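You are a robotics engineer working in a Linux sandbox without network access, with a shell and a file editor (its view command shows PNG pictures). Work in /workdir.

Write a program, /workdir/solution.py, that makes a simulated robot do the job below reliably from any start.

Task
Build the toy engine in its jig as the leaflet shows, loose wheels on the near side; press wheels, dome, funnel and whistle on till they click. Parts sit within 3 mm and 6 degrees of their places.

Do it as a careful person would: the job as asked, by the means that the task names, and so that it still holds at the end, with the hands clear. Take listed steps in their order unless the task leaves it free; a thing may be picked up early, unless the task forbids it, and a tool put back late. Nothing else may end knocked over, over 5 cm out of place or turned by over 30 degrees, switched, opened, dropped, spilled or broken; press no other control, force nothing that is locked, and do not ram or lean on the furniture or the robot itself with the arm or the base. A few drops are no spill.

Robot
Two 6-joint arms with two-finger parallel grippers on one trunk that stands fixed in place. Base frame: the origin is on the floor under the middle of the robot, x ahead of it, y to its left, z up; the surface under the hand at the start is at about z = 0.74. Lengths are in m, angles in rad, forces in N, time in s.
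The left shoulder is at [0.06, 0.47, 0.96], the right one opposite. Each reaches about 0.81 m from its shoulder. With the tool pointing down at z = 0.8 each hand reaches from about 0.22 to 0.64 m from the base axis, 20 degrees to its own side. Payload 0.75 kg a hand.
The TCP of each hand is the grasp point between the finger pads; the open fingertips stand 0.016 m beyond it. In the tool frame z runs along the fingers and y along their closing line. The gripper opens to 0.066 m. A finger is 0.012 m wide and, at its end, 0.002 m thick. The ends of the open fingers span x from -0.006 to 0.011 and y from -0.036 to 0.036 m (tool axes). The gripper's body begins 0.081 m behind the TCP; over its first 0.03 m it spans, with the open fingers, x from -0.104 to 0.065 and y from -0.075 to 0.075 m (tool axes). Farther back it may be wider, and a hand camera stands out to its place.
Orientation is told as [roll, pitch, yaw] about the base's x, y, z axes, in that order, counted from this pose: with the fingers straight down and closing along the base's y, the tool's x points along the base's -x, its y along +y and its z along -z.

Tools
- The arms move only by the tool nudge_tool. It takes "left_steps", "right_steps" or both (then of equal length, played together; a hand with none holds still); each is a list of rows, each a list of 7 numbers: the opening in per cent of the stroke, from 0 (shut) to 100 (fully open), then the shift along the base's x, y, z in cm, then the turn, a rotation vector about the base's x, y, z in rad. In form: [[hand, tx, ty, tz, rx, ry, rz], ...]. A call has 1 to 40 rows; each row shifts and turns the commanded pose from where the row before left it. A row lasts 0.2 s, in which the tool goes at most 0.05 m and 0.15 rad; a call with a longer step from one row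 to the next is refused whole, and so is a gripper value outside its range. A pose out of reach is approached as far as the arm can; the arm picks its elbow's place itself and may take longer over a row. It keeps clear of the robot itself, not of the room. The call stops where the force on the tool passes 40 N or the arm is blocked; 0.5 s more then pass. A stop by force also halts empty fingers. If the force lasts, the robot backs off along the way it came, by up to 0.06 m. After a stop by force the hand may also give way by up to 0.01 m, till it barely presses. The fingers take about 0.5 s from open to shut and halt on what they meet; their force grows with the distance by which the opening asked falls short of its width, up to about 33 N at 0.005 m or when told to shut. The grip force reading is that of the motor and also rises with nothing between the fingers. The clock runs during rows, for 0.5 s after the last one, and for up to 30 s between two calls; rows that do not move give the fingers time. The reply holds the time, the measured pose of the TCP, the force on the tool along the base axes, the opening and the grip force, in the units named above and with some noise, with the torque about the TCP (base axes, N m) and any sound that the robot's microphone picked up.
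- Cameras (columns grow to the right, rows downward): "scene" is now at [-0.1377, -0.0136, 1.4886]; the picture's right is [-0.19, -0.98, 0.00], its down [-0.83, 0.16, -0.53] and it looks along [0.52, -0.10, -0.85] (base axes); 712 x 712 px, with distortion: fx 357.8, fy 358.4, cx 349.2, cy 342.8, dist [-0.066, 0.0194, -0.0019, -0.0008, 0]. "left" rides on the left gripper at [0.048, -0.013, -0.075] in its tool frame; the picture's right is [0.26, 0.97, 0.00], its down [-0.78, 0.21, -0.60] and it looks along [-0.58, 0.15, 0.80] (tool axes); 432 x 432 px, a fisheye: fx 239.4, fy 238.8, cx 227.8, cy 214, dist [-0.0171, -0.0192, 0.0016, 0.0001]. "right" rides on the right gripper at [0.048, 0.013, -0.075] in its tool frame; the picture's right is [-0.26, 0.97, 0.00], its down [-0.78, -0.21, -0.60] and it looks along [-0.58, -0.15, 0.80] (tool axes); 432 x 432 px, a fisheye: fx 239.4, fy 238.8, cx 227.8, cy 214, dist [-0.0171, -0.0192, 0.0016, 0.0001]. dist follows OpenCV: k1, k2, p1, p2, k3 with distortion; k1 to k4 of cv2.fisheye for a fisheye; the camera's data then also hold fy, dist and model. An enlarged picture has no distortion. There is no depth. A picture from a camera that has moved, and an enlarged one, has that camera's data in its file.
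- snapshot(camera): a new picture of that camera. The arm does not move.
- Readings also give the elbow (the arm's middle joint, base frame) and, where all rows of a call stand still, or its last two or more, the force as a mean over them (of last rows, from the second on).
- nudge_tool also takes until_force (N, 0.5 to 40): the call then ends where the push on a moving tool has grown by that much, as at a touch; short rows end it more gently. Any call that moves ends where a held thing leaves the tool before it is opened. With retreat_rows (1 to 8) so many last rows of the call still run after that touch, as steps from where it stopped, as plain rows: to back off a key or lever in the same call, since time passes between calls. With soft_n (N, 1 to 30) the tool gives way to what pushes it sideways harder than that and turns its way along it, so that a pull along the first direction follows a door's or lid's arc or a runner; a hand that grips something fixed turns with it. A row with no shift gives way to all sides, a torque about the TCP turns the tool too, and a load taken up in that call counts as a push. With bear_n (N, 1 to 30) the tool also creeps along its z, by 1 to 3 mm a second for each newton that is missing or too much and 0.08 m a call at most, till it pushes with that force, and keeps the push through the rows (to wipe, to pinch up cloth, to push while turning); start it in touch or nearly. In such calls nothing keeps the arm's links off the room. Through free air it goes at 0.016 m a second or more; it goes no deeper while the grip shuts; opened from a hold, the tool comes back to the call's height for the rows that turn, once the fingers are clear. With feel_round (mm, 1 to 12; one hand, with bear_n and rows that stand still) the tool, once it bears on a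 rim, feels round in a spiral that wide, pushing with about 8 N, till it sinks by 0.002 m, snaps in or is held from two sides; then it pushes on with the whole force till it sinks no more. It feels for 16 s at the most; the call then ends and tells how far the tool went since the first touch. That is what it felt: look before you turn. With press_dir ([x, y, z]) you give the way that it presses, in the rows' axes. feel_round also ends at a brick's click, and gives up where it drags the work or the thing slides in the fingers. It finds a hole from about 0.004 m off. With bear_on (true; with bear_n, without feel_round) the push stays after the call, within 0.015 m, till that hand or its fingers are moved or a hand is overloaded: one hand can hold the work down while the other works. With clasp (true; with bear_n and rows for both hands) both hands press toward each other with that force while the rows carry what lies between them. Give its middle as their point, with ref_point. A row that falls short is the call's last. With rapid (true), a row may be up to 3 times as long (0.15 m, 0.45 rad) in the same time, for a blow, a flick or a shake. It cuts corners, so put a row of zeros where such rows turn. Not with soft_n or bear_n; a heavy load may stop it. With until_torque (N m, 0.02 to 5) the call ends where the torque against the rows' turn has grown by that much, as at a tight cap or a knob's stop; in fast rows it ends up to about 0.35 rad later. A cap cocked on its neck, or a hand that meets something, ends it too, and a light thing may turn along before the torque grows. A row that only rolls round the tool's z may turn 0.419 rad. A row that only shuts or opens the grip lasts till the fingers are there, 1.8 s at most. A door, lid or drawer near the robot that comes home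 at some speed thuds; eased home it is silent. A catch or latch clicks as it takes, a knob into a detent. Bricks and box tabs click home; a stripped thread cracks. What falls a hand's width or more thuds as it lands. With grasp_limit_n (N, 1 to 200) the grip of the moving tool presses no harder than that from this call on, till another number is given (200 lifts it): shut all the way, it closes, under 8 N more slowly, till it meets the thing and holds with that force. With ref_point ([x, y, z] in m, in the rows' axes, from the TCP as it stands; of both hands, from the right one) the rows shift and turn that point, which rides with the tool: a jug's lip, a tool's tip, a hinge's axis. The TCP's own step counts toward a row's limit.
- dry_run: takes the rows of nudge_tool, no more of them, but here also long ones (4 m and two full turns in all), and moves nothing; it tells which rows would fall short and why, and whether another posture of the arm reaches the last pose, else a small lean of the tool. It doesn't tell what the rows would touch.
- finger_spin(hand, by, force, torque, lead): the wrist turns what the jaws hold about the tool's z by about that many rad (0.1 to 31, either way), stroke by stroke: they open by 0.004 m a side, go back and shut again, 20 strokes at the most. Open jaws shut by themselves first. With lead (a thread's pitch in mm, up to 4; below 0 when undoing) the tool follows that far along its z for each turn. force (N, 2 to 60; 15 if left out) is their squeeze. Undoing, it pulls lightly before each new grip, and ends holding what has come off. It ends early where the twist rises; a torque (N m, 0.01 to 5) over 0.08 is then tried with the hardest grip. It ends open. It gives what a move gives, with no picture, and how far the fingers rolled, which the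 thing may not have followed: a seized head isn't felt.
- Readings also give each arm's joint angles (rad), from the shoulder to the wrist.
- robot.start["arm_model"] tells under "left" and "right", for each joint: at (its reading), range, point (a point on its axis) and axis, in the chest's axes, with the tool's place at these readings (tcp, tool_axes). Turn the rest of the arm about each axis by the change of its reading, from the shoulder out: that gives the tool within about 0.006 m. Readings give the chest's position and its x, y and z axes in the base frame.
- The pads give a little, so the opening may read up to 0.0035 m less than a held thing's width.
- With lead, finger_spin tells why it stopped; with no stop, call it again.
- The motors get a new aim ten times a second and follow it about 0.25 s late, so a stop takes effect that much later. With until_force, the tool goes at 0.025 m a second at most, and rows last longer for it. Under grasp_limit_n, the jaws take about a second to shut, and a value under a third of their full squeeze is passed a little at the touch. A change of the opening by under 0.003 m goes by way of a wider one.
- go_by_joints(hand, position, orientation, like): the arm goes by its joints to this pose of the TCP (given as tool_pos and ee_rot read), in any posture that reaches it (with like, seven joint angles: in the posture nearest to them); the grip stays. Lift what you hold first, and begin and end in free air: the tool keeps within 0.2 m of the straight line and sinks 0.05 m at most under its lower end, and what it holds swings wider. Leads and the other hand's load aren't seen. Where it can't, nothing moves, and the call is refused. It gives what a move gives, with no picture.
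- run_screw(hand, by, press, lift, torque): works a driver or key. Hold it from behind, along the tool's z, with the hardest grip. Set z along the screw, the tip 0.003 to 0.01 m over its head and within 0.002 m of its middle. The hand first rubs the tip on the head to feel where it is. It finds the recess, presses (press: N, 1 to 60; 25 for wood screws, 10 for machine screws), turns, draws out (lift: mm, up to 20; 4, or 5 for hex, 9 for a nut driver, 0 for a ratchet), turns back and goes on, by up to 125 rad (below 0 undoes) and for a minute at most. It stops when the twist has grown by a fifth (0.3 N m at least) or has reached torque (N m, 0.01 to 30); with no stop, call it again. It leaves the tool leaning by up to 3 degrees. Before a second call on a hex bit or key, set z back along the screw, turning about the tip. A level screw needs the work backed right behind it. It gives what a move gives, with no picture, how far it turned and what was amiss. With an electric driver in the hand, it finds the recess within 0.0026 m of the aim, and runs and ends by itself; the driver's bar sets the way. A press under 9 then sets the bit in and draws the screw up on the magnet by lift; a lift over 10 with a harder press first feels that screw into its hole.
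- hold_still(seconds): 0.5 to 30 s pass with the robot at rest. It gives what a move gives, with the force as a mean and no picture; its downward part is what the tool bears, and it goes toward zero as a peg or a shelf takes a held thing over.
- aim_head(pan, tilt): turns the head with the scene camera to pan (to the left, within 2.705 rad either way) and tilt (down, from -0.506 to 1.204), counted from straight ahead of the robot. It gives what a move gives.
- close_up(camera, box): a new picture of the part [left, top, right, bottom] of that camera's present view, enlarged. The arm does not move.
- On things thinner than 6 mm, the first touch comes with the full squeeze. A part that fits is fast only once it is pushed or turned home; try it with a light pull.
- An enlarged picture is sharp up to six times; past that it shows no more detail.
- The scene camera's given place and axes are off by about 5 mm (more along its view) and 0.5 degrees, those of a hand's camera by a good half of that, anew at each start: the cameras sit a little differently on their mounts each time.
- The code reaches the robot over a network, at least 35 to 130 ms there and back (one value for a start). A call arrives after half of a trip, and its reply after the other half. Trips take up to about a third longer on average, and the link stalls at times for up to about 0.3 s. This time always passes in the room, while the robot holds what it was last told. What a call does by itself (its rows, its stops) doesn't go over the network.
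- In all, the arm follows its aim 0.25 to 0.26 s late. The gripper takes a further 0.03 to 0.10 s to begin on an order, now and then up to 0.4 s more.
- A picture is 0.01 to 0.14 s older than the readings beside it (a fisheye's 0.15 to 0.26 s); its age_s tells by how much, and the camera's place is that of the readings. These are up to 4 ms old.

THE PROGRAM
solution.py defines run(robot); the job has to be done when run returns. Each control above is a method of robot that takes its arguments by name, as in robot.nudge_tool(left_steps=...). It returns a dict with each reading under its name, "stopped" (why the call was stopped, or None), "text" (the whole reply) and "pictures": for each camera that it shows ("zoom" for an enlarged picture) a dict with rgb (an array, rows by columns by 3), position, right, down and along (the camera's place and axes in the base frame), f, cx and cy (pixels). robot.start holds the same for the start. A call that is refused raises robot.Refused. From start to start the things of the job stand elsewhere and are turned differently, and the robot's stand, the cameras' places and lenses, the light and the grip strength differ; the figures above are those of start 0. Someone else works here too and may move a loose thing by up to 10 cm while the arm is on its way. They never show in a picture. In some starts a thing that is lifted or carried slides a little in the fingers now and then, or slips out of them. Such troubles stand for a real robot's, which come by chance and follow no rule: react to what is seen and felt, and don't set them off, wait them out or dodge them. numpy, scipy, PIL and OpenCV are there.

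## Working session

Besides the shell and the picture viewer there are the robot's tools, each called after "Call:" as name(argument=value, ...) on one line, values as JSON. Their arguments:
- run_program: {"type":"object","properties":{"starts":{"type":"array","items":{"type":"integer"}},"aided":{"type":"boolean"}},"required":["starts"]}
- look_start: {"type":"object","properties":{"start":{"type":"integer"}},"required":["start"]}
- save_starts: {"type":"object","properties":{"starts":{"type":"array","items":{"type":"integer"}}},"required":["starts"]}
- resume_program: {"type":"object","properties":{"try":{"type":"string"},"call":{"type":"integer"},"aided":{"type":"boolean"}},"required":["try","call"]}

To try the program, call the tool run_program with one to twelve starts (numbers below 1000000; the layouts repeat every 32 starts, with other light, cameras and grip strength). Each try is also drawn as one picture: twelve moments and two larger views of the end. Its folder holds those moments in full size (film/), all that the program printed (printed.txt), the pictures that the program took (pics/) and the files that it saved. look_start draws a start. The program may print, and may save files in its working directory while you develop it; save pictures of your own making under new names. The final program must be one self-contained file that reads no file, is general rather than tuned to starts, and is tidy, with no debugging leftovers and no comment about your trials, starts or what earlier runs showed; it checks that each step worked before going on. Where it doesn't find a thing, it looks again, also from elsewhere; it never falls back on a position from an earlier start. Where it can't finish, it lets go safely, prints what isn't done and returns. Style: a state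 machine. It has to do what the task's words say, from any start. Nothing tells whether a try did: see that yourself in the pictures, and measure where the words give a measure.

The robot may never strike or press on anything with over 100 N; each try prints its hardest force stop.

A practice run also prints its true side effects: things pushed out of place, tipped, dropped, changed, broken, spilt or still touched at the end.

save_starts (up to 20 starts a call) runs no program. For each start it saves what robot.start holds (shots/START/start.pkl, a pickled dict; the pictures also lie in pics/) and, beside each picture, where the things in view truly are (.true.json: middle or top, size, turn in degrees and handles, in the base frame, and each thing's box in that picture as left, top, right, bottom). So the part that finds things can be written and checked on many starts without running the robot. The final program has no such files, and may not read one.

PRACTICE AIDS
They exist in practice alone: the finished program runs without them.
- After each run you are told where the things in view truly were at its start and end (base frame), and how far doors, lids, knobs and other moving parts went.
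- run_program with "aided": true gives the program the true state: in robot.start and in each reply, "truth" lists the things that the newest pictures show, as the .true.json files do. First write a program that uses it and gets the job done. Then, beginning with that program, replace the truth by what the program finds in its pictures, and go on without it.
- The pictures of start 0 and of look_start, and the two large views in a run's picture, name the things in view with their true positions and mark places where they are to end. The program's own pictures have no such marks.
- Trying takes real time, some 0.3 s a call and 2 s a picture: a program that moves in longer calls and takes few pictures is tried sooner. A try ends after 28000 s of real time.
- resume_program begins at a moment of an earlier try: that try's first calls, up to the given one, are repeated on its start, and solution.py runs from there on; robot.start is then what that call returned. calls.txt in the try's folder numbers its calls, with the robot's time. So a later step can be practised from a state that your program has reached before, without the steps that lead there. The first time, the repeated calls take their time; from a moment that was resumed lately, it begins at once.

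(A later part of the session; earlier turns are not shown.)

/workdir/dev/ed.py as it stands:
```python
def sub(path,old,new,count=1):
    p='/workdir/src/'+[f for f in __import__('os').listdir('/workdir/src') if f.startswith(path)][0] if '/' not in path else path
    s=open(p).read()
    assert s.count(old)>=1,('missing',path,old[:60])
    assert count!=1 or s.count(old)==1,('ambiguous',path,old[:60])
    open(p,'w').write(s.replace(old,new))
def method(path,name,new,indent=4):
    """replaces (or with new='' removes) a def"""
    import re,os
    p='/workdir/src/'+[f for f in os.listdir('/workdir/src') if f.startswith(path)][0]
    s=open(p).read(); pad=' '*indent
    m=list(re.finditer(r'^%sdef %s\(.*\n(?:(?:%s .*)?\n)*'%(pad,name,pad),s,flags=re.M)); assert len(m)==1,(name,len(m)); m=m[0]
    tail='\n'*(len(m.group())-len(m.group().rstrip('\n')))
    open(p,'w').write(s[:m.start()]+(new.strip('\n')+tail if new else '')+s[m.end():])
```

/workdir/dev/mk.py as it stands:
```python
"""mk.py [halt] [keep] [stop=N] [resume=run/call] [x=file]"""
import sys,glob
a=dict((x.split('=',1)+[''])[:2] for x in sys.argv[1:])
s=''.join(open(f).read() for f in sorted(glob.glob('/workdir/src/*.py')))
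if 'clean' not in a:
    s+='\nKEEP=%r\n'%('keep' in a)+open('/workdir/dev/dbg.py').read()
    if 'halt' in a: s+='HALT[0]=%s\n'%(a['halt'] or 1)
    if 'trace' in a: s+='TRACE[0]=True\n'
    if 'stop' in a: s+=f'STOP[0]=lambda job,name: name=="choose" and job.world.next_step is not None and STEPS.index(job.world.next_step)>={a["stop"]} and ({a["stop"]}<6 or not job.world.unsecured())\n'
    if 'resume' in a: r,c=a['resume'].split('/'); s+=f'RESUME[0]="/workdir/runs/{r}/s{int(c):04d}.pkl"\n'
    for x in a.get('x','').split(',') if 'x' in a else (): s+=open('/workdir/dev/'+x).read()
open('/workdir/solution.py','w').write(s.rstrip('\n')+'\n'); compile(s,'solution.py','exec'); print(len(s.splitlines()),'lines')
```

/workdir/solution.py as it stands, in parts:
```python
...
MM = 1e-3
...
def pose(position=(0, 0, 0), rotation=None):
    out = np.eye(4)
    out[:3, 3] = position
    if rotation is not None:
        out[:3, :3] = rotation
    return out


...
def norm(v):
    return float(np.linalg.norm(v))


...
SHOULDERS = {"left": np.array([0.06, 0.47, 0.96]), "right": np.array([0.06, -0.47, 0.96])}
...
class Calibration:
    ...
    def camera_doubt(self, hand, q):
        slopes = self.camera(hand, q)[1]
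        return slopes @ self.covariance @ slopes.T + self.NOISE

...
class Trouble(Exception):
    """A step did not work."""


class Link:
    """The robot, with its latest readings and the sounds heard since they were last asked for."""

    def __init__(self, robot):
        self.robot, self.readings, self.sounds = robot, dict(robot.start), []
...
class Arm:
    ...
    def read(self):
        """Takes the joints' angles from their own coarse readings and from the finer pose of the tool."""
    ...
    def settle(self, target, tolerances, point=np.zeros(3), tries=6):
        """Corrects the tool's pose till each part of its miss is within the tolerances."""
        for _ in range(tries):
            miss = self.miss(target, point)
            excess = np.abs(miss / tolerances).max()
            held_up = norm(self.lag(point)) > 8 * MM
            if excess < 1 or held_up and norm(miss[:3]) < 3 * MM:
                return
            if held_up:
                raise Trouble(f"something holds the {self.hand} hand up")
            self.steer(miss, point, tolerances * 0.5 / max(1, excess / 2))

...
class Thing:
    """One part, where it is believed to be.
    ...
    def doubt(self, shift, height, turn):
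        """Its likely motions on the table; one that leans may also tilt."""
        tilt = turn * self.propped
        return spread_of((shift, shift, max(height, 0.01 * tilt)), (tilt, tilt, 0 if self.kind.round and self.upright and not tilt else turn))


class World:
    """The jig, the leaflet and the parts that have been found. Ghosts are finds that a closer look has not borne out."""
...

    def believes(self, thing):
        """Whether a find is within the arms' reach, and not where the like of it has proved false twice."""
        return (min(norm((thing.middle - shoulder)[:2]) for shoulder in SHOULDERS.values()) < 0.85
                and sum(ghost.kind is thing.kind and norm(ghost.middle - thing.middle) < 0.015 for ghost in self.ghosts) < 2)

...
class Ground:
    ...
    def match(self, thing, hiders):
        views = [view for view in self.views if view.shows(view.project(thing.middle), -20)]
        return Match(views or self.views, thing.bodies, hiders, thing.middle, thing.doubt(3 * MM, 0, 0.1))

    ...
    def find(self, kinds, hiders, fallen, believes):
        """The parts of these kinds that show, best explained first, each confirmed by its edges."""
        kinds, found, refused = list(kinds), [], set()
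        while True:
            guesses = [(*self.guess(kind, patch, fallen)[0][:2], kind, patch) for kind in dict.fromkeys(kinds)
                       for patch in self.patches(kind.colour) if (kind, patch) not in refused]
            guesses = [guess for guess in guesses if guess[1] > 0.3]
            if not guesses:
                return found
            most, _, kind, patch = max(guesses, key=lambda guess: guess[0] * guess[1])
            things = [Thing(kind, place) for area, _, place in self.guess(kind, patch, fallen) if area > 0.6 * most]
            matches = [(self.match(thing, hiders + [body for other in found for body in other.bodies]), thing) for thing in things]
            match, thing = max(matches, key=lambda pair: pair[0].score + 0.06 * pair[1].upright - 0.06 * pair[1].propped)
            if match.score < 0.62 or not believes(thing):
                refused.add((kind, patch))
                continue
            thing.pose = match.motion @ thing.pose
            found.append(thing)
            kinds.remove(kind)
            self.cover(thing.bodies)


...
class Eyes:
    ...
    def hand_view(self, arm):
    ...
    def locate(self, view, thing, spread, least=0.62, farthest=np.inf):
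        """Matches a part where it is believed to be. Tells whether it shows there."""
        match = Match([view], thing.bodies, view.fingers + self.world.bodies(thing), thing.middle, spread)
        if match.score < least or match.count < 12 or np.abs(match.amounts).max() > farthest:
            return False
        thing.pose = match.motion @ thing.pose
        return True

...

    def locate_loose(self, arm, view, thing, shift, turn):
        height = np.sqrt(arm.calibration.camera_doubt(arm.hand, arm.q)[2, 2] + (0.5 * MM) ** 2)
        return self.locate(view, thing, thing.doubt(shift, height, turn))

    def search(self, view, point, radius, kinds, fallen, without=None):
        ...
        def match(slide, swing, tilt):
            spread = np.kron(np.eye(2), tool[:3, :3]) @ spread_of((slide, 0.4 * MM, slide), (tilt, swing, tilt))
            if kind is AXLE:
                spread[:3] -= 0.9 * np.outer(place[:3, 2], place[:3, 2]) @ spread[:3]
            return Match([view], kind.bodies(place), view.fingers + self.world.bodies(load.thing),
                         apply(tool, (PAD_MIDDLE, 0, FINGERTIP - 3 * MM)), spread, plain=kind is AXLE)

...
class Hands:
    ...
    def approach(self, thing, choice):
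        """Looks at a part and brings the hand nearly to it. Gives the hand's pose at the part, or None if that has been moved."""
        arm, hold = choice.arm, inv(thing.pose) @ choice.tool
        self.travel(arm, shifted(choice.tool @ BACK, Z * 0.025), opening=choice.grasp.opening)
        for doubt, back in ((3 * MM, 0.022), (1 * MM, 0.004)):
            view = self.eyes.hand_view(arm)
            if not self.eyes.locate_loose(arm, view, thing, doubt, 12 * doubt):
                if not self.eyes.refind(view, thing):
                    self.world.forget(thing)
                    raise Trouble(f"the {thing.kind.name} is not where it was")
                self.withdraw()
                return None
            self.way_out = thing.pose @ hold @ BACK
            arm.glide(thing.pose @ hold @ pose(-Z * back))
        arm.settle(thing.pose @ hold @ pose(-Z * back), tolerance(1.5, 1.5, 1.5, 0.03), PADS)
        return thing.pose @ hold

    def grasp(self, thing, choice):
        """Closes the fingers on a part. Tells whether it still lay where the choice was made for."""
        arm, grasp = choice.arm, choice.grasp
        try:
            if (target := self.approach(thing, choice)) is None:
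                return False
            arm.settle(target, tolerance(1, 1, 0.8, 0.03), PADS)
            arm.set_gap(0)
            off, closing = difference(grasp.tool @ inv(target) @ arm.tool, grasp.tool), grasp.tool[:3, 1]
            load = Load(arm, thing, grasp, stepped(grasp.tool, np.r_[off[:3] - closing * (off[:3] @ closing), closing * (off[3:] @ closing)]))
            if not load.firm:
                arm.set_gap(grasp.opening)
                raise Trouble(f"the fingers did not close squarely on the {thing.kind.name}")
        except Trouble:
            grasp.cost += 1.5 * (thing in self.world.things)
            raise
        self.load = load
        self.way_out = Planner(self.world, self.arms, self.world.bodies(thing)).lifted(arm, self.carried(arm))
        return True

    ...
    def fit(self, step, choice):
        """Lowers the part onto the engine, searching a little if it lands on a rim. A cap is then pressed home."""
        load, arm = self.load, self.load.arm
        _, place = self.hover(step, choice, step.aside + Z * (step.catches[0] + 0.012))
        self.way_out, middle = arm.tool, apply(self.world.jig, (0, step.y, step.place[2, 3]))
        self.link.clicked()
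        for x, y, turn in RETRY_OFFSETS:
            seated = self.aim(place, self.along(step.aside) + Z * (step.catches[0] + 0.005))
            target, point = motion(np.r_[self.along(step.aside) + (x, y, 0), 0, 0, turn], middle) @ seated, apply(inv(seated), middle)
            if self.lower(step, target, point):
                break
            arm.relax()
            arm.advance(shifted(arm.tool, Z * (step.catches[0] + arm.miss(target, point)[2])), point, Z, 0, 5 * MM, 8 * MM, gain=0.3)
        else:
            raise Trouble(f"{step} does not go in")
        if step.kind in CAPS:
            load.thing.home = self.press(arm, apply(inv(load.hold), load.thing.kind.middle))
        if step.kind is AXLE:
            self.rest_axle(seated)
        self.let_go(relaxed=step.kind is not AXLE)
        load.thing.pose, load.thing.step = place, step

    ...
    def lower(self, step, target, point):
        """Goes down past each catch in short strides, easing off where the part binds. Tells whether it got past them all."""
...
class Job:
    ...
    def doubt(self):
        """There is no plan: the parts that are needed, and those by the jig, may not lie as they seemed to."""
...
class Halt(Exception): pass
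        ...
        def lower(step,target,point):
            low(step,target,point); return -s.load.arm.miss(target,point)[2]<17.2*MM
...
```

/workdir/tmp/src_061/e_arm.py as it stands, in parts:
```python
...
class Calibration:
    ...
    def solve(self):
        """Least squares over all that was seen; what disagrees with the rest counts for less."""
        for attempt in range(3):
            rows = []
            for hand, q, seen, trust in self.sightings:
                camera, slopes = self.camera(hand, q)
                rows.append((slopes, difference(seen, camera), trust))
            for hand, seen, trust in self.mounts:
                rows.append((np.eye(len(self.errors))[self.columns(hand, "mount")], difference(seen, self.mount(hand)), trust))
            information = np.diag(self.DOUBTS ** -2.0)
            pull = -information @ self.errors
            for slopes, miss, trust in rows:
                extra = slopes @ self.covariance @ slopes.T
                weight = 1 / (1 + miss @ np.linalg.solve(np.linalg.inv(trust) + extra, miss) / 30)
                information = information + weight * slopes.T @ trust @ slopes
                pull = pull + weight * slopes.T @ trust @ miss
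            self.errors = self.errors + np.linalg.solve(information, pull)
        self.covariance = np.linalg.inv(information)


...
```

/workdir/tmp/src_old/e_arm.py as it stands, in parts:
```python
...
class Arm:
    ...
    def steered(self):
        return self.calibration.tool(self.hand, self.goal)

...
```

```bash
cd /workdir && cat > tmp/e.py <<'EOF'
import sys; sys.path.insert(0,'/workdir/dev')
from ed import *
# a
sub('h','''    def locate_loose(self, arm, view, thing, shift, turn):
        height = np.sqrt(arm.calibration.camera_doubt(arm.hand, arm.q)[2, 2] + (0.5 * MM) ** 2)
        return self.locate(view, thing, thing.doubt(shift, height, turn))
''','''    def locate_loose(self, arm, view, thing, shift, turn, least=0.62):
        height = np.sqrt(arm.calibration.camera_doubt(arm.hand, arm.q)[2, 2] + (0.5 * MM) ** 2)
        return self.locate(view, thing, thing.doubt(shift, height, turn), least)
''')
sub('i','''        for doubt, back in ((3 * MM, 0.022), (1 * MM, 0.004)):
            view = self.eyes.hand_view(arm)
            if not self.eyes.locate_loose(arm, view, thing, doubt, 12 * doubt):
''','''        for doubt, least, back in ((3 * MM, 0.62, 0.022), (1 * MM, 0.5, 0.004)):
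            view = self.eyes.hand_view(arm)
            if not self.eyes.locate_loose(arm, view, thing, doubt, 12 * doubt, least):
''')
# b
method('f','believes','''
    def believes(self, thing, score):
        """Whether a find is within the arms' reach and matches well; very well where the like of it has proved false more than once."""
        ghosts = sum(ghost.kind is thing.kind and norm(ghost.middle - thing.middle) < 0.015 for ghost in self.ghosts)
        return (min(norm((thing.middle - shoulder)[:2]) for shoulder in SHOULDERS.values()) < 0.85
                and score > 0.62 + 0.08 * ghosts * (ghosts > 1))
''')
sub('f','''            if match.score < 0.62 or not believes(thing):
''','''            if not believes(thing, match.score):
''')
# c
sub('i','''            grasp.cost += 1.5 * (thing in self.world.things)
''','''            grasp.cost += 1.5 if thing in self.world.things else 0.7
''')
# d
sub('e','''    """A step did not work."""

''','''    """A step did not work."""


class HeldUp(Trouble):
    """A hand does not get to where it is steered."""

''')
sub('e','''raise Trouble(f"something holds the {self.hand} hand up")''','''raise HeldUp(f"something holds the {self.hand} hand up")''')
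sub('i','''            if self.lower(step, target, point):
                break
''','''            with contextlib.suppress(HeldUp):
                if self.lower(step, target, point):
                    break
''')
EOF
python3 tmp/e.py && diff -r tmp/src_061 src; python3 dev/mk.py clean && (python3 -m pyflakes solution.py 2>&1 | head); cat dev/dbg.py
```

```text
diff -r tmp/src_061/e_arm.py src/e_arm.py
148a149,152
> class HeldUp(Trouble):
>     """A hand does not get to where it is steered."""
> 
> 
280c284
<                 raise Trouble(f"something holds the {self.hand} hand up")
---
>                 raise HeldUp(f"something holds the {self.hand} hand up")
diff -r tmp/src_061/f_world.py src/f_world.py
99,100c99,101
<     def believes(self, thing):
<         """Whether a find is within the arms' reach, and not where the like of it has proved false twice."""
---
>     def believes(self, thing, score):
>         """Whether a find is within the arms' reach and matches well; very well where the like of it has proved false more than once."""
>         ghosts = sum(ghost.kind is thing.kind and norm(ghost.middle - thing.middle) < 0.015 for ghost in self.ghosts)
102c103
<                 and sum(ghost.kind is thing.kind and norm(ghost.middle - thing.middle) < 0.015 for ghost in self.ghosts) < 2)
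---
>                 and score > 0.62 + 0.08 * ghosts * (ghosts > 1))
218c219
<             if match.score < 0.62 or not believes(thing):
---
>             if not believes(thing, match.score):
diff -r tmp/src_061/h_eyes.py src/h_eyes.py
163c163
<     def locate_loose(self, arm, view, thing, shift, turn):
---
>     def locate_loose(self, arm, view, thing, shift, turn, least=0.62):
165c165
<         return self.locate(view, thing, thing.doubt(shift, height, turn))
---
>         return self.locate(view, thing, thing.doubt(shift, height, turn), least)
diff -r tmp/src_061/i_hands.py src/i_hands.py
124c124
<         for doubt, back in ((3 * MM, 0.022), (1 * MM, 0.004)):
---
>         for doubt, least, back in ((3 * MM, 0.62, 0.022), (1 * MM, 0.5, 0.004)):
126c126
<             if not self.eyes.locate_loose(arm, view, thing, doubt, 12 * doubt):
---
>             if not self.eyes.locate_loose(arm, view, thing, doubt, 12 * doubt, least):
151c151
<             grasp.cost += 1.5 * (thing in self.world.things)
---
>             grasp.cost += 1.5 if thing in self.world.things else 0.7
290,291c290,292
<             if self.lower(step, target, point):
<                 break
---
>             with contextlib.suppress(HeldUp):
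>                 if self.lower(step, target, point):
>                     break
2778 lines
python3.13: No module named pyflakes

import pickle,time,sys,traceback,os,io
from PIL import Image
np.set_printoptions(precision=2,suppress=True,linewidth=200)
_out=open('o.txt','w'); _n=[0]; _J=[None]; _calls=[0]; _t0=time.time()
def P(*a): print('%4.0f'%(_J[0].link.readings.get('clock',0) if _J[0] else 0),*a,file=_out,flush=True)
def mm(v): return np.round(np.asarray(v)*1e3,1)
_vi=View.__init__
def _view(self,p): _vi(self,p); self.rgb=np.asarray(p['rgb']); self.picture=p; _n[0]+=1; self.number=_n[0]
View.__init__=_view
_mi=Match.__init__; _last=[None]; _all=[]
def _match(self,views,bodies,hiders,pivot,spread,plain=False):
    _mi(self,views,bodies,hiders,pivot,spread,plain); v=views[0]; _last[0]=self; _all.append(self.score)
    if v.fingers or bodies[0].colour!='white' and len(views)==1 and spread.shape[1] in (3,5) and abs(spread[2]).max()>0:
        o=Outline(v,bodies,hiders,self.motion); v.drawn=getattr(v,'drawn',[])+[(v.project(apply(self.motion,o.points)),o.rim,self.score)]
        s=648/v.rgb.shape[1]; im=cv2.resize(v.rgb,None,fx=s,fy=s,interpolation=cv2.INTER_CUBIC)
        for k,(uv,rim,sc) in enumerate(v.drawn[-4:]):
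            col=[(0,255,0),(255,0,255),(0,255,255),(255,255,0)][k%4]
            for u,w in uv: cv2.circle(im,(int(((u+.5)*s-.5)*16),int(((w+.5)*s-.5)*16)),11,col,-1,cv2.LINE_AA,4)
            cv2.putText(im,'%.2f'%sc,(5,60+20*k),0,.6,col,2)
        Image.fromarray(im).save('v%03d.jpg'%v.number,quality=85)
Match.__init__=_match
def wrapm(cls,name,after):
    f=getattr(cls,name)
    def g(self,*a,**k):
        pre=after.__defaults__[0](self,*a,**k) if after.__defaults__ else None
        r=f(self,*a,**k); after(self,r,a,k,*([pre] if after.__defaults__ else [])); return r
    setattr(cls,name,g)
def sc(): m=_last[0]; return 'v%d %.2f/%d'%(m.views[0].number,m.score,m.count)
wrapm(Eyes,'sight_engine',lambda s,r,a,k: P('  engine',sc(),'none' if r is None else mm(apply(r,s.world.jig[:3,3]+Z*.07)-s.world.jig[:3,3]-Z*.07)))
wrapm(Eyes,'locate',lambda s,r,a,k,pre=lambda s,v,t,*a,**k:t.pose: P('  locate',a[1].kind.name,sc(),bool(r),mm(difference(a[1].pose,pre))))
wrapm(Eyes,'sight_held',lambda s,r,a,k,pre=lambda s,v,l,*a,**k:(l.taken,len(_all)): P('  held v%d'%a[0].number,' '.join('%.2f'%m for m in _all[pre[1]:]),'n',_last[0].count,'%.2f'%r,'SLID' if a[1].taken is not pre[0] else '',mm(difference(inv(a[1].hold),inv(pre[0]))),'gap',mm(a[1].arm.gap)))
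wrapm(Eyes,'sight_axle',lambda s,r,a,k: P('  axle',sc(),bool(r),'tip',mm(apply(inv(s.world.jig)@a[1].pose,Z*.066)),'tilt %.1f'%np.degrees(np.arcsin(a[1].pose[2,2]))))
wrapm(Eyes,'sight_through_wheel',lambda s,r,a,k: P('  bore',sc(),'hole %.2f'%_all[-2],bool(r[0]),bool(r[1]),'tip in wheel',mm(apply(inv(a[0].place)@a[1].pose,Z*.066)),'in jig',mm(apply(inv(s.world.jig)@a[1].pose,Z*.066))))
wrapm(Eyes,'search',lambda s,r,a,k: P('  search v%d'%a[0].number,[(t.kind.name,mm(t.middle).round()) for t in r]))
wrapm(Eyes,'survey',lambda s,r,a,k: (P('  survey missing',[x.name for x in s.world.missing()],'fallen',[(t.kind.name,mm(t.middle).round()) for t in s.world.loose_things() if not t.upright]),
   os.path.exists('world.pkl') or pickle.dump((s.world.jig,s.world.leaflet,[(t.kind.name,t.pose) for t in s.world.things]),open('world.pkl','wb'))))
wrapm(Arm,'advance',lambda s,r,a,k,pre=lambda *a,**k:_calls[0]: _calls[0]>pre and P('  adv',r,'n',_calls[0]-pre,'end',mm(a[3]),'miss',mm(s.miss(a[0],a[1])),'lag',mm(s.tool[:3,3]-s.calibration.tool(s.hand,s.goal)[:3,3])))
wrapm(Arm,'settle',lambda s,r,a,k,pre=lambda *a,**k:_calls[0]: P('  settle n',_calls[0]-pre,mm(s.miss(a[0],a[2]))))
wrapm(Arm,'bear',lambda s,r,a,k,pre=lambda s,f,p:apply(s.tool,p): norm(a[0])>0 and P('  bear',a[0],'moved',mm(apply(s.tool,a[1])-pre),'F',s.link.readings[s.hand+'_force']))
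wrapm(Arm,'set_gap',lambda s,r,a,k: P('  gap',mm(a[0]),'->',mm(s.gap)))
_lc=Link.call
def _call(self,control,**a):
    try: r=_lc(self,control,**a)
    finally: _calls[0]+=1
    if KEEP:
        rec=dict(r,pictures={c:dict(p,rgb=cv2.imencode('.png',np.asarray(p['rgb']))[1]) for c,p in (r.get('pictures') or {}).items()}); rec.pop('arm_model',0)
        with open('replies.pkl','ab') as f: pickle.dump((_calls[0],control,rec),f)
    extra=[l for l in r['text'].splitlines() if not l.startswith(('clock','left_','right_','chest','head','left joints allow','right joints allow'))]
    if control not in ('snapshot','close_up') and extra: P('  #%d'%_calls[0],control,' | '.join(extra)[:260])
    return r
Link.call=_call
_shared={}
def _refs():
    d={('kind',k.name):k for k in {s.kind for s in STEPS}}; d.update({('step',i):s for i,s in enumerate(STEPS)}); return d
class _Pk(pickle.Pickler):
    def persistent_id(s,o):
        if o is s.robot: return 'robot'
        if isinstance(o,Kind): return ('kind',o.name)
        if isinstance(o,Step): return ('step',STEPS.index(o))
        if isinstance(o,type) and globals().get(o.__name__) is o and o.__module__==Job.__module__: return ('class',o.__name__)
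def save(job,state):
    keep={k:job.link.readings.pop(k) for k in ('pictures','truth','arm_model') if k in job.link.readings}
    with open('s%04d.pkl'%_calls[0],'wb') as f: p=_Pk(f); p.robot=job.link.robot; p.dump((job,state,_calls[0],_n[0]))
    job.link.readings.update(keep)
def restore(robot,path):
    u=type('U',(pickle.Unpickler,),dict(persistent_load=lambda s,k: robot if k=='robot' else globals()[k[1]] if k[0]=='class' else _refs()[tuple(k)]))(open(path,'rb'))
    job,state,_calls[0],_n[0]=u.load(); job.link.readings.update(robot.start); _J[0]=job; return job,state
def lean(c): return round(np.degrees(np.arccos(-c.tool[2,2])))
def true(job,name='',near=None):
    t=job.link.readings.get('truth',[]); t=t.get('things',[]) if isinstance(t,dict) else t
    return [(x['name'][-8:],x['centre'],x.get('tilt'),x.get('yaw')) for x in t if name in x['name'] and (near is None or norm(np.array(x['centre'])-near)<.05)]
_base=[0]; STOP=[lambda job,name:False]; HALT=[False]
class Halt(Exception): pass
def _state(name):
    f=getattr(Job,name)
    def g(self):
        _J[0]=self
        if name in ('choose','fit','press','recover','pick'): save(self,name)
        if STOP[0](self,name) or HALT[0] and name=='recover' and sum(self.setbacks.values())>=_base[0]+HALT[0]: raise Halt()
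        P(name.upper(),'call',_calls[0],'real %.0f'%(time.time()-_t0)) if name!='choose' else 0
        t=time.time()
        try: r=f(self)
        except Trouble as e: P('TROUBLE',e); raise
        if name=='choose' and r==self.drag:
            p=self.plan; P(f'PLAN s{_calls[0]} [{self.world.next_step}] {p.thing.kind.name} at {mm(p.thing.middle[:2]).round()} {p.pick.arm.hand} lean {lean(p.pick)} cost {p.cost:.1f} DRAG {mm(p.stroke[:2]).round()}','%.0fs'%(time.time()-t))
        if name=='choose' and r in (self.pick,self.verify):
            p=self.plan; P(f'PLAN s{_calls[0]} [{self.world.next_step}] {p.thing.kind.name} at {mm(p.thing.middle[:2]).round()} {p.pick.arm.hand} lean {lean(p.pick)}>{lean(p.put)} w {mm(p.pick.grasp.width)} cost {p.pick.cost:.1f}+{p.put.cost:.1f}','FIT' if p.step else f'RAKE {p.raked.kind.name} {mm(p.stroke[:2]).round()}' if p.raked else f'to {mm(p.put.place[:2,3]).round()}','%.0fs'%(time.time()-t))
        return r
    setattr(Job,name,g)
for _s in [k for k,v in vars(Job).items() if callable(v) and v.__code__.co_argcount==1 and k not in('unpressed','unfinished')]: _state(_s)
RESUME=[None]
def run(robot):
    try:
        if RESUME[0]: job,state=restore(robot,RESUME[0]); state=getattr(job,state); _base[0]=sum(job.setbacks.values())
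        else: job=Job(robot); state=job.start
        job.run(state)
    except Halt: P('HALT')
    except Exception: P(traceback.format_exc()); print('CRASH')
    P('END calls',_calls[0],'views',_n[0],'real %.0f'%(time.time()-_t0),'cpu %.0f'%time.process_time())
TRACE=[False]
def _tr(s,r,a,k):
    if TRACE[0] and k:
        J=inv(_J[0].world.jig); t=s.tool; g=s.calibration.tool(s.hand,s.goal); am=s.calibration.tool(s.hand,s.aim+sag_and_friction(s.hand,s.goal)[0])
        print('      f%d'%_calls[0],'pads',mm(apply(J@t,PADS)),'lag',mm(apply(t,PADS)-apply(g,PADS)),'dq',mm(s.q-s.goal).round(),'sides',s.sides.astype(int),'F',s.link.readings[s.hand+'_force'],'gap',mm(s.gap),file=_out,flush=True)
wrapm(Arm,'follow',_tr)
wrapm(Hands,'poke',lambda s,r,a,k: P('  poke',a[0].step,None if r is None else (s.out.hand,round(np.degrees(np.arccos(-s.out.tool[2,2]))),mm(r))))
wrapm(Hands,'examine',lambda s,r,a,k: P('  examine',a[0].step or a[0].kind.name,bool(r)))
wrapm(Hands,'squeeze',lambda s,r,a,k: P('  squeeze',r))
wrapm(Hands,'drag',lambda s,r,a,k,pre=lambda s,p:(p.thing.middle,true(_J[0],p.thing.kind.name.split()[-1],p.thing.middle)): P('  DRAGGED',r,a[0].thing.kind.name,'touch',mm(a[0].pick.place[:3,3]-pre[0]).round(),'stroke',mm(a[0].stroke[:2]).round(),'hand',mm(a[0].thing.middle-pre[0]).round(),pre[1],[x for x in true(_J[0],a[0].thing.kind.name.split()[-1]) if norm(np.array(x[1])-pre[0]-a[0].stroke/2)<.03+norm(a[0].stroke)/2]))
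```

```bash
cd /workdir && cat src/a_math.py src/b_shape.py src/c_parts.py
```

```text
"""Builds the wooden toy engine in its jig, in the order of the leaflet.

The head camera finds the jig and the parts. Every grasp and every fitting is then steered by the
camera on the hand, which matches the outlines of the jig, the parts and its own fingers.
Lengths are in metres unless a table says millimetres; poses are 4 x 4 matrices.
"""
import contextlib
import functools
import itertools
from collections import Counter

import cv2
import numpy as np
from scipy.spatial import ConvexHull, cKDTree
from scipy.spatial.distance import cdist

MM = 1e-3
DEG = np.pi / 180
X, Y, Z = np.eye(3)
HANDS = ("left", "right")


# ----------------------------------------------------------------------------- poses

def unit(v):
    v = np.asarray(v, float)
    return v / np.maximum(np.linalg.norm(v, axis=-1, keepdims=True), 1e-12)


def rot(vector):
    return cv2.Rodrigues(np.asarray(vector, float))[0]


def rotvec(matrix):
    sine = 0.5 * np.array([matrix[2, 1] - matrix[1, 2], matrix[0, 2] - matrix[2, 0], matrix[1, 0] - matrix[0, 1]])
    angle = np.arctan2(np.linalg.norm(sine), 0.5 * (np.trace(matrix) - 1))
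    if angle > 3.1:
        return cv2.Rodrigues(np.ascontiguousarray(matrix))[0].ravel()
    return unit(sine) * angle


def turn_between(a, b):
    """The shortest rotation vector that takes direction a to direction b."""
    axis = np.cross(a, b)
    return unit(axis) * np.arctan2(np.linalg.norm(axis), np.dot(a, b))


def pose(position=(0, 0, 0), rotation=None):
    out = np.eye(4)
    out[:3, 3] = position
    if rotation is not None:
        out[:3, :3] = rotation
    return out


def inv(p):
    return pose(-p[:3, :3].T @ p[:3, 3], p[:3, :3].T)


def apply(p, points):
    return np.asarray(points) @ p[:3, :3].T + p[:3, 3]


def shifted(p, shift):
    return pose(p[:3, 3] + shift, p[:3, :3])


def motion(step, pivot):
    """The rigid motion that turns by step[3:] about the pivot and then shifts by step[:3]."""
    turn = rot(step[3:])
    return pose(pivot - turn @ pivot + step[:3], turn)


def difference(a, b):
    """The shift and rotation vector that lead from pose b to pose a."""
    return np.r_[a[:3, 3] - b[:3, 3], rotvec(a[:3, :3] @ b[:3, :3].T)]


def stepped(p, step):
    return motion(step, p[:3, 3]) @ p


def norm(v):
    return float(np.linalg.norm(v))


def first(options):
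    return next(filter(None, options), None)


# ----------------------------------------------------------------------------- shapes

SMOOTH, RIDGE, VALLEY = range(3)


class Shape:
    """Edges for matching with a picture, and convex solids for hiding and for collisions.

    The building methods take millimetres."""

    def __init__(self):
        self.ends, self.normals, self.kinds = np.zeros((0, 2, 3)), np.zeros((0, 2, 3)), np.zeros(0, int)
        self.solids, self.corners, self.clouds = [], [], []

    def mesh(self, vertices, faces):
        vertices = np.asarray(vertices, float) * MM
        sides, rows = {}, []
        for face in faces:
            loop = vertices[face]
            normal = np.cross(loop - loop[0], np.roll(loop, -1, 0) - loop[0]).sum(0)
            if norm(normal) > 1e-12:
                for a, b in zip(face, face[1:] + face[:1]):
                    sides[a, b] = unit(normal)
        for (a, b), left in sides.items():
            right = sides.get((b, a))
            if a < b and right is not None and left @ right < 0.9999:
                convex = np.cross(left, right) @ (vertices[b] - vertices[a]) > 0
                if left @ right < 0.9:
                    rows.append((a, b, left, right, RIDGE if convex else VALLEY))
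                elif convex:
                    rows.append((a, b, left, right, SMOOTH))
        self.ends = np.r_[self.ends, [vertices[[r[0], r[1]]] for r in rows]]
        self.normals = np.r_[self.normals, [r[2:4] for r in rows]]
        self.kinds = np.r_[self.kinds, [r[4] for r in rows]]
        return self

    def solid(self, points):
        points = np.asarray(points, float).reshape(-1, 3) * MM
        hull = ConvexHull(points)
        self.solids.append(np.unique(hull.equations.round(6), axis=0))
        self.corners.append(points[hull.vertices])
        spacing = max(4 * MM, np.ptp(points, axis=0).max() / 25)
        cloud = np.concatenate([points[hull.vertices]] + [np.linspace(a, b, int(norm(b - a) / spacing) + 2) for face in points[hull.simplices]
                                                          for a, b in itertools.combinations(face, 2)])
        self.clouds.append(np.r_[cloud[np.unique((cloud / spacing).round(), axis=0, return_index=True)[1]], points[hull.vertices]])
        return self

    def box(self, x, y, z):
        return self.solid(list(itertools.product(x, y, z)))

    def keep_edges(self, kept):
        self.ends, self.normals, self.kinds = self.ends[kept], self.normals[kept], self.kinds[kept]

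    def loft(self, rings, solid=True):
        """Joins rings of points, each counter-clockwise as seen from the last one."""
        n = len(rings[0])
        faces = [list(range(n))[::-1], [(len(rings) - 1) * n + i for i in range(n)]]
        for k, i in itertools.product(range(len(rings) - 1), range(n)):
            faces.append([k * n + i, k * n + (i + 1) % n, (k + 1) * n + (i + 1) % n, (k + 1) * n + i])
        self.mesh(np.concatenate(rings), faces)
        return self.solid(rings) if solid else self

    def slab(self, x, y, z, corner=0.0, bevel=0.0):
        """A box over the given ranges, with cut upright corners and bevelled top and bottom edges."""
        def ring(height, inset):
            (x0, x1), (y0, y1) = (x[0] + inset, x[1] - inset), (y[0] + inset, y[1] - inset)
            c = corner - 0.586 * inset
            if corner == 0:
                return np.array([(x0, y0, height), (x1, y0, height), (x1, y1, height), (x0, y1, height)])
            return np.array([(a, b, height) for a, b in ((x0 + c, y0), (x1 - c, y0), (x1, y0 + c), (x1, y1 - c),
                                                         (x1 - c, y1), (x0 + c, y1), (x0, y1 - c), (x0, y0 + c))])
        levels = [(z[0], bevel), (z[0] + bevel, 0), (z[1] - bevel, 0), (z[1], bevel)] if bevel else zip(z, (0, 0))
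        return self.loft([ring(*level) for level in levels])

    def prism(self, outline, x, solid=True):
        """An outline in (y, z), counter-clockwise, drawn out over a range of x."""
        return self.loft([np.array([(end, a, b) for a, b in outline]) for end in x], solid)

    def lathe(self, profile, at=(0, 0), pieces=None):
        """A profile of (radius, z) from the bottom up; pieces are the index ranges of its convex parts."""
        self.loft([circle(radius, height, at, 36) for radius, height in profile], solid=False)
        for first, last in pieces or [(0, len(profile) - 1)]:
            self.solid([circle(radius, height, at, 16) for radius, height in profile[first:last + 1]])
        return self

    def mark(self, loop, normal):
        """A closed line on a flat face: the rim of a hole or of a painted spot."""
        loop = np.asarray(loop, float) * MM
        self.ends = np.r_[self.ends, np.stack([loop, np.roll(loop, -1, 0)], 1)]
        self.normals = np.r_[self.normals, np.tile(normal, (len(loop), 2, 1))]
        self.kinds = np.r_[self.kinds, [RIDGE] * len(loop)]
        return self

    def holes(self, radius, places, bottom, top):
        for at in places:
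            self.mark(circle(radius, top, at), Z).mark(circle(radius, bottom, at), -Z)
        return self


def circle(radius, height, at=(0, 0), count=24):
    angles = np.arange(count) * 2 * np.pi / count
    return np.c_[at[0] + radius * np.cos(angles), at[1] + radius * np.sin(angles), np.full(count, height)]


class Body:
    """A shape at a pose. What shows within the margin about it is not relied on."""

    def __init__(self, shape, place, colour=None, margin=0.0):
        self.shape, self.pose, self.colour, self.margin = shape, place, colour, margin

    def hides(self, eye, points, skin=0.25 * MM):
        """Which of the points the body hides from the eye."""
        back = inv(self.pose)
        eye, points = apply(back, eye), apply(back, points)
        rays = points - eye
        directions, hidden = unit(rays), np.zeros(len(points), bool)
        for planes, corners in zip(self.shape.solids, self.shape.corners):
            centre = corners.mean(0)
            miss = np.linalg.norm(np.cross(directions, centre - eye), axis=1)
            near = np.flatnonzero(~hidden & (miss < np.linalg.norm(corners - centre, axis=1).max()))
            if len(near):
                height = planes[:, :3] @ eye + planes[:, 3] + skin
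                slope = rays[near] @ planes[:, :3].T
                crossing = -height / np.where(np.abs(slope) < 1e-12, 1e-12, slope)
                enter = np.where(slope < 0, crossing, 0).max(1)
                leave = np.where(slope >= 0, crossing, 1).min(1)
                hidden[near] = np.maximum(enter, 0) < np.minimum(leave, 1)
        return hidden


class Cluster:
    """The solids of some bodies with points on their edges, for measuring distances."""

    def __init__(self, bodies):
        self.planes = [planes @ inv(body.pose) for body in bodies for planes in body.shape.solids]
        self.clouds = [apply(body.pose, cloud) for body in bodies for cloud in body.shape.clouds]
        self.corners = np.concatenate([apply(body.pose, corners) for body in bodies for corners in body.shape.corners])
        self.centres = np.array([(cloud.min(0) + cloud.max(0)) / 2 for cloud in self.clouds])
        self.radii = np.array([np.linalg.norm(cloud - centre, axis=1).max() for cloud, centre in zip(self.clouds, self.centres)])

    def outside(self, solid, points):
        """How far each point lies outside one of the solids, at the least."""
        return (self.planes[solid][:, :3] @ points.T + self.planes[solid][:, 3:]).max(0)

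    def distances(self, points):
        return np.min([self.outside(solid, points) for solid in range(len(self.planes))], axis=0)

    def clearance(self, other, place, limit):
        """The distance, up to the limit, to another cluster that is put at a pose."""
        centres, back = apply(place, other.centres), inv(place)
        gaps = cdist(self.centres, centres) - self.radii[:, None] - other.radii
        for mine in np.flatnonzero(gaps.min(1) < limit):
            near = np.flatnonzero((gaps[mine] < limit) & (self.outside(mine, centres) - other.radii < limit))
            if len(near):
                own = apply(back, self.clouds[mine])
                limit = min([limit, self.outside(mine, apply(place, np.concatenate([other.clouds[k] for k in near]))).min()]
                            + [other.outside(k, own).min() for k in near])
        return limit


# ----------------------------------------------------------------------------- the engine's parts

TABLE = 0.74
SLOTS = (52, 0, -52)
AXLE_HEIGHT = 33


def jig_shape():
    """The jig with the chassis in it. The engine runs along y, with the tall peg at the plus end."""
    outline = [(-119, 22), (119, 22), (119, 38), (102, 38), (102, 58)]
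    for y in SLOTS:
        outline += [(y + 8, 58), (y + 8, 39), (y + 5.5, 39), (y + 5.5, 28),
                    (y - 5.5, 28), (y - 5.5, 39), (y - 8, 39), (y - 8, 58)]
    shape = Shape().prism(outline + [(-102, 58), (-102, 38), (-119, 38)], (-20, 20), solid=False)
    shape.slab((-20, 20), (-119, 119), (0, 22)).box((-20, 20), (-119, 119), (22, 28))
    for lower, upper in (((-119, -57.5), (-102, -60)), ((-46.5, -5.5), (-44, -8)),
                         ((5.5, 46.5), (8, 44)), ((57.5, 119), (60, 102))):
        shape.box((-20, 20), lower, (27, 38)).box((-20, 20), upper, (37, 58))
    for y, top in ((78, 154), (26, 97.6), (-26, 122.2), (-78, 122.2)):
        shape.lathe([(5, 57), (5, top - 2.2), (3.5, top)], (0, y))
    for end in (1, -1):
        shape.lathe([(3.9, 37), (3.9, 51), (2.6, 53)], (0, end * 110.5))
        shape.slab((-30.1, 30.1), sorted((end * 120, end * 150)), (0, 31)).mark(circle(2.9, 31.3, (0, end * 135.3)), Z)
        for side in (1, -1):
            shape.slab(sorted((side * 21, side * 30.1)), sorted((end * 95, end * 119)), (0, 31))
    return shape


def drum_shape(length, holes):
    """A lying cylinder, flat at the top and the bottom."""
    angles = np.linspace(-1, 1, 9) * np.arcsin(22 / 25)
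    side = 25 * np.c_[np.cos(angles), np.sin(angles)]
    return Shape().prism(np.r_[side, -side] + (0, 22), (-length / 2, length / 2)).holes(5.5, holes, 0, 44)


def cab_shape():
    shape = Shape().slab((-26, 26), (-26, 26), (0, 66), corner=2).holes(5.5, [(0, 0)], 0, 66)
    window = circle(11.2, 26, (0, 46.5))[:, [2, 0, 1]]
    for quarter in range(4):
        turn = rot(Z * quarter * np.pi / 2)
        shape.mark(window @ turn.T, turn @ X)
    return shape


def wheel_shape():
    return Shape().lathe([(20, 0), (22, 2), (22, 10), (20, 12)])


WHEEL_FACE = Shape().holes(9.5, [(0, 0)], 0, 12).holes(5.2, [(0, 0)], 0, 12)


class Grip:
    """Where the pads can close on a part, in mm: on a point that the fingertips pass by depth.

    A band of two heights in place of the point's z lets the fingertips go down to the band's far end."""

    def __init__(self, point, closing, width, depth, cost=0.0):
        self.across, self.band = np.array(point[:2]) * MM, np.atleast_1d(point[2]) * MM
        self.closing, self.width, self.depth, self.cost = closing, width * MM, depth * MM, cost

    def point(self, lean):
        below = self.depth * abs(np.cos(lean)) + 5.5 * MM * abs(np.sin(lean))
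        if len(self.band) == 1 or abs(np.cos(lean)) < 0.3:
            return np.r_[self.across, self.band.mean()]
        return np.r_[self.across, self.band[0] + below if np.cos(lean) > 0 else self.band[1] - below]


class Kind:
    """A kind of part, as it stands upright on the origin.

    turns: in how many turns about z it looks the same (0 for round parts); flips: whether also upside down.
    sides: the directions that can point down once it has fallen over; props: more of them if it leans on something."""

    def __init__(self, name, pieces, turns, flips, grips, sides, props=()):
        self.name, self.pieces, self.round, self.flips, self.grips = name, pieces, turns == 0, flips, grips
        self.colour = pieces[0][1]
        self.corners = np.concatenate([corners for shape, _ in pieces for corners in shape.corners])
        self.height = self.corners[:, 2].max()
        self.middle = Z * self.height / 2
        self.turns = turns or 24
        self.symmetries = np.array([pose(rotation=rot(Z * 2 * np.pi * k / self.turns)) for k in range(self.turns)])
        if flips:
            self.symmetries = np.r_[self.symmetries, self.symmetries @ pose(Z * self.height, rot(X * np.pi))]
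        self.lies = [self.resting(pose(rotation=rot(turn_between(unit(side + 1e-6 * X), -Z)))) for side in (-Z, *sides, *props)]
        self.rests = self.lies[:1 + len(sides)]

    def resting(self, place):
        """The same turn, with the middle above the origin and the lowest point on it."""
        return shifted(place, -np.r_[apply(place, self.middle)[:2], apply(place, self.corners)[:, 2].min()])

    def bodies(self, place):
        return [Body(shape, place, colour) for shape, colour in self.pieces]


AXLE = Kind("axle", [(wheel_shape(), "red"),
                     (Shape().lathe([(5, 11), (5, 54), (4, 54.01), (4, 65), (3, 66)], pieces=[(0, 1), (2, 4)]), "wood")],
            0, False, [Grip((0, 0, 65), Y, 8, 4), Grip((0, 0, 40), Y, 10, 5)], [X + 0.32 * Z], [X - 0.3 * Z, X - Z, X - 2.5 * Z])
WHEEL = Kind("wheel", [(wheel_shape().holes(9.5, [(0, 0)], 0, 12).holes(5, [(0, 0)], 0, 12), "red")],
             0, False, [Grip((0, 0, (2.5, 9.5)), Y, 44, 4)], [X], [X - 0.6 * Z, X - 2.5 * Z])
KEEPER = Kind("keeper", [(Shape().slab((-7.4, 7.4), (-19.8, 19.8), (0, 18.8), corner=0.6, bevel=0.6), "walnut")], 2, True,
              [Grip((0, 0, (11, 19)), Y, 39.6, 2), Grip((0, 0, 10), Y, 39.6, 3), Grip((0, 0, 10), X, 14.8, 3)]
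              + [Grip((0, y, (11, 19)), X, 14.8, 2, abs(y) / 40) for y in (0, 12, -12)], [X, Y])
BEAM = Kind("buffer beam", [(Shape().slab((-8, 8), (-29, 29), (0, 19.6), corner=1.5).holes(4.4, [(0, 0)], 0, 19.6), "yellow")], 2, True,
            [Grip((0, 0, 10), Y, 58, 3)] + [Grip((x, 0, (12, 19)), Y, 58, 2, 3) for x in (7.5, -7.5)]
            + [Grip((0, y, 10), X, 16, 2, abs(y) / 25) for y in (0, 26, -26)], [X, Y])
PLATE = Kind("footplate", [(Shape().slab((-120, 120), (-29, 29), (0, 10), corner=3)
                            .holes(5.5, [(x, 0) for x in (-78, -26, 26, 78)], 0, 10), "walnut")], 2, True,
             [Grip((x, 0, (2, 8)), Y, 58, 3, (x / 40) ** 2) for x in (0, 20, -20, 40, -40, 65, -65, 95, -95)], [Y])
BOILER = Kind("boiler", [(drum_shape(102, [(-26, 0), (26, 0)]), "green")], 2, True,
              [Grip((x, 0, 22), Y, 50, 8, (x / 45) ** 2) for x in (0, 20, -20, 38, -38)], [X, Y])
SMOKEBOX = Kind("smokebox", [(drum_shape(52, [(0, 0)]), "black")], 2, True, [Grip((0, 0, 22), Y, 50, 8), Grip((0, 0, 26), X, 52, 3)], [X, Y])
CAB = Kind("cab", [(cab_shape(), "blue")], 4, False, [Grip((0, 0, z), Y, 52, 3) for z in (33, 52)], [X, Z])
ROOF = Kind("roof", [(Shape().lathe([(29, 0), (29, 6), (12, 10)]).holes(5.5, [(0, 0)], 0, 10), "white")],
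            0, False, [Grip((0, 0, (1.6, 7)), Y, 58, 3)], [X, Z])
WHISTLE = Kind("whistle", [(Shape().lathe([(9.8, 0), (9.8, 13), (5, 15), (5, 19), (7.5, 21), (7.5, 22), (3, 27)],
                                          pieces=[(0, 2), (3, 6)]), "red")],
               0, False, [Grip((0, 0, (2.5, 12)), Y, 19.6, 4)], [X])
DOME = Kind("dome", [(Shape().lathe([(14, 0), (14, 12), (13.2, 15.5), (11.6, 18.7), (9.2, 21.4), (5, 23.4), (1, 24)]), "yellow")],
            0, False, [Grip((0, 0, (2.5, 13)), Y, 28, 4)], [X, Z])
FUNNEL = Kind("funnel", [(Shape().lathe([(11.5, 0), (11.2, 11), (10, 24), (16.8, 38), (16.8, 42)], pieces=[(0, 2), (2, 4)]), "black")],
              0, False, [Grip((0, 0, 39), Y, 33.6, 5), Grip((0, 0, (3, 14)), Y, 23, 4)], [X - 0.14 * Z, Z])
CAPS = (DOME, FUNNEL, WHISTLE)


class Step:
    """One part's place in the jig's frame, in mm, with its turn in quarters.

    catches: how far from that place it meets a peg or a rim on its way in. It keeps aside
    by so much on that way, and it is let go short of its place."""

    def __init__(self, kind, position, turn, catches, aside=0 * X, short=0):
        self.kind, self.place, self.aside = kind, pose(np.array(position) * MM, rot(turn * np.pi / 2)), aside * MM
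        self.catches, self.short, self.entry = np.array(catches) * MM, short * MM, -X if kind is WHEEL else Z
        self.y = self.place[1, 3]

    def __str__(self):
        return f"the {self.kind.name} at {self.y / MM:+.0f} mm"


STEPS = ([Step(AXLE, (32, y, AXLE_HEIGHT), -Y, [47, 11], aside=2.5 * X) for y in SLOTS]
         + [Step(WHEEL, (-22, y, AXLE_HEIGHT), -Y, [12]) for y in sorted(SLOTS, key=abs)]
         + [Step(KEEPER, (0, y, 39), Z, [19], short=9.5) for y in SLOTS]
         + [Step(BEAM, (0, y, 38), Z, [20, 15], aside=0.8 * np.sign(y) * Y) for y in (110.5, -110.5)]
         + [Step(PLATE, (0, 0, 58), Z, [96, 64.2, 39.6]), Step(BOILER, (0, 0, 68), Z, [54.2, 29.6]),
            Step(SMOKEBOX, (0, -78, 68), Z, [54.2, 44]), Step(CAB, (0, 78, 68), Z, [86, 44]), Step(ROOF, (0, 78, 134), Z, [20]),
            Step(DOME, (0, -26, 112), Z, [10.2]), Step(FUNNEL, (0, -78, 112), Z, [10.2]), Step(WHISTLE, (0, 78, 144), Z, [10])])


def last_step(kind):
    return [step for step in STEPS if step.kind is kind][-1]


JIG = jig_shape()
LEAFLET = Shape().loft([np.array([(lean, -210, z), (back, -210, z), (back, 210, z), (lean, 210, z)])
                        for lean, back, z in ((0, 170, 0), (160, 170, 255))])
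APRON = Shape().box((-160, 60), (-110, 110), (0, 30))
STAND = Shape().box((-400, 185), (-700, 700), (740, 840))


# ----------------------------------------------------------------------------- the hand's shape

FULL_GAP = 0.066
PAD_MIDDLE, FINGERTIP = 3.4 * MM, 15.5 * MM
PADS = np.array([PAD_MIDDLE, 0, FINGERTIP])


def finger_shape(side):
    """One finger, with the end of its pad at y = 0. The pads lean together toward the tips."""
    levels = [(-74, -22, 18, 8, 31), (-50, -27, 29, 6.5, 30), (-30, -18.7, 17.4, 4.84, 22.2), (15.5, -1.6, 8.5, 0, 1.45)]
    rings = [np.array([(x0, side * y0, z), (x1, side * y0, z), (x1, side * y1, z), (x0, side * y1, z)])[::side]
             for z, x0, x1, y0, y1 in levels]
    shape = Shape().loft(rings[2:])
    shape.keep_edges(shape.ends[:, :, 2].max(1) > 0)
    return shape.solid(rings[1:3]).solid(rings[:2])


def palm_shape():
    """The rail, the two camera housings and the wrist."""
    shape = Shape().box((-24, 22), (-75, 75), (-103, -73)).box((20, 66), (-25, 25), (-94, -72))
    shape.solid([(x, y, z) for y in (-23, 23) for x, z in ((-20, -100), (-63, -112), (-103, -95), (-113, -118), (-74, -138), (-20, -138))])
    return shape.box((-24, 24), (-34, 34), (-230, -100))


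FINGERS = {side: finger_shape(side) for side in (1, -1)}
PALM = palm_shape()


def finger_bodies(tool, gap):
    return [Body(shape, tool @ pose(Y * side * gap / 2), "black", margin=0.9 * MM) for side, shape in FINGERS.items()]
```

```bash
cd /workdir && cat > tmp/names.py <<'EOF'
import ast,re,builtins,symtable,sys
s=open('solution.py').read(); t=ast.parse(s)
g={}; exec(compile(s,'solution.py','exec'),g)
def walk(tb):
    for sy in tb.get_symbols():
        if sy.is_global() and sy.is_referenced() and sy.get_name() not in g and not hasattr(builtins,sy.get_name()): print('undefined',tb.get_name(),sy.get_name())
        if tb.get_type()=='function' and sy.is_local() and not sy.is_referenced() and not sy.is_free() and sy.get_name() not in('_','self','.0') and not any(sy.get_name() in [x.get_name() for x in c.get_symbols()] for c in tb.get_children()): print('unused local',tb.get_name(),sy.get_name())
    for c in tb.get_children(): walk(c)
walk(symtable.symtable(s,'solution.py','exec'))
names={n.name for n in ast.walk(t) if isinstance(n,(ast.FunctionDef,ast.ClassDef))}|{k for k in g if not k.startswith('__')}
for n in sorted(names):
    if not n.startswith('__') and len(re.findall(r'\b'+n+r'\b',s))<2: print('unused',n)
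print('max line',max(map(len,s.splitlines())))
for w in ('open(','pickle','truth','debug','start 0','trial','TODO','print('):
    print(w,[i+1 for i,l in enumerate(s.splitlines()) if w in l])
print([l for l in s.splitlines() if '#' in l])
EOF
python3 tmp/names.py
```

```text
undefined top y
undefined top x
undefined top z
undefined top lean
undefined top back
undefined top side
undefined top hand
unused local slab ring
unused local prism outline
unused local prism end
unused local lathe at
unused local distances points
unused local clearance own
unused local bodies place
unused local last_step kind
unused local finger_shape side
unused local finger_bodies tool
unused local finger_bodies gap
unused local __init__ beyond
unused local solve attempt
unused local wipe force
unused local wipe point
unused local engine without
unused local loose without
unused local guess lie
unused local find hiders
unused local find most
unused local grasps_of leans
unused local grasps_of rolls
unused local fingertip_grasps tips
unused local fingertip_grasps angles
unused local swept place
unused local relay places
unused local touches top
unused local room lift
unused local raised inward
unused local route level
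unused local plan_step gap
unused local in_the_way spared
unused local in_the_way cluster
unused local plan_unloading hanging
unused local hides skin
unused local survey whole
unused local room cluster
unused local __init__ calibration
unused local finish view
max line 160
open( []
pickle []
truth []
debug []
start 0 []
trial []
TODO []
print( [2623, 2766, 2773]
['# ----------------------------------------------------------------------------- poses', '# ----------------------------------------------------------------------------- shapes', "# ----------------------------------------------------------------------------- the engine's parts", "# ----------------------------------------------------------------------------- the hand's shape", '# ----------------------------------------------------------------------------- pictures', '# The colours of each material from shade to glare, in a picture whose mat has the colour MAT.', '# ----------------------------------------------------------------------------- arms', '# ----------------------------------------------------------------------------- the table', '# ----------------------------------------------------------------------------- planning', '# ----------------------------------------------------------------------------- seeing', '# ----------------------------------------------------------------------------- handling', '# ----------------------------------------------------------------------------- the job']
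```

```bash
cd /workdir && sed -i 's/for attempt in range(3):/for _ in range(3):/' src/e_arm.py && grep -n "attempt" src/*; python3 dev/mk.py clean && python3 - <<'EOF'
import solution as s, numpy as np
w=s.World(); t=s.Thing(s.PLATE,s.pose((.5,.2,.74)))
print([ (w.ghosts.append(t), w.believes(t,.7), w.believes(t,.9))[1:] for _ in range(4)], issubclass(s.HeldUp,s.Trouble))
EOF
rm -rf tmp/src_062; cp -r src tmp/src_062; cp solution.py tmp/solution_062.py; tail -5 solution.py; df -h /workdir | tail -1
```

```text
2778 lines
[(True, True), (False, True), (False, True), (False, False)] True


def run(robot):
    job = Job(robot)
    job.run(job.start)
/dev/vda        252G  5.5G   76G   7% /
```

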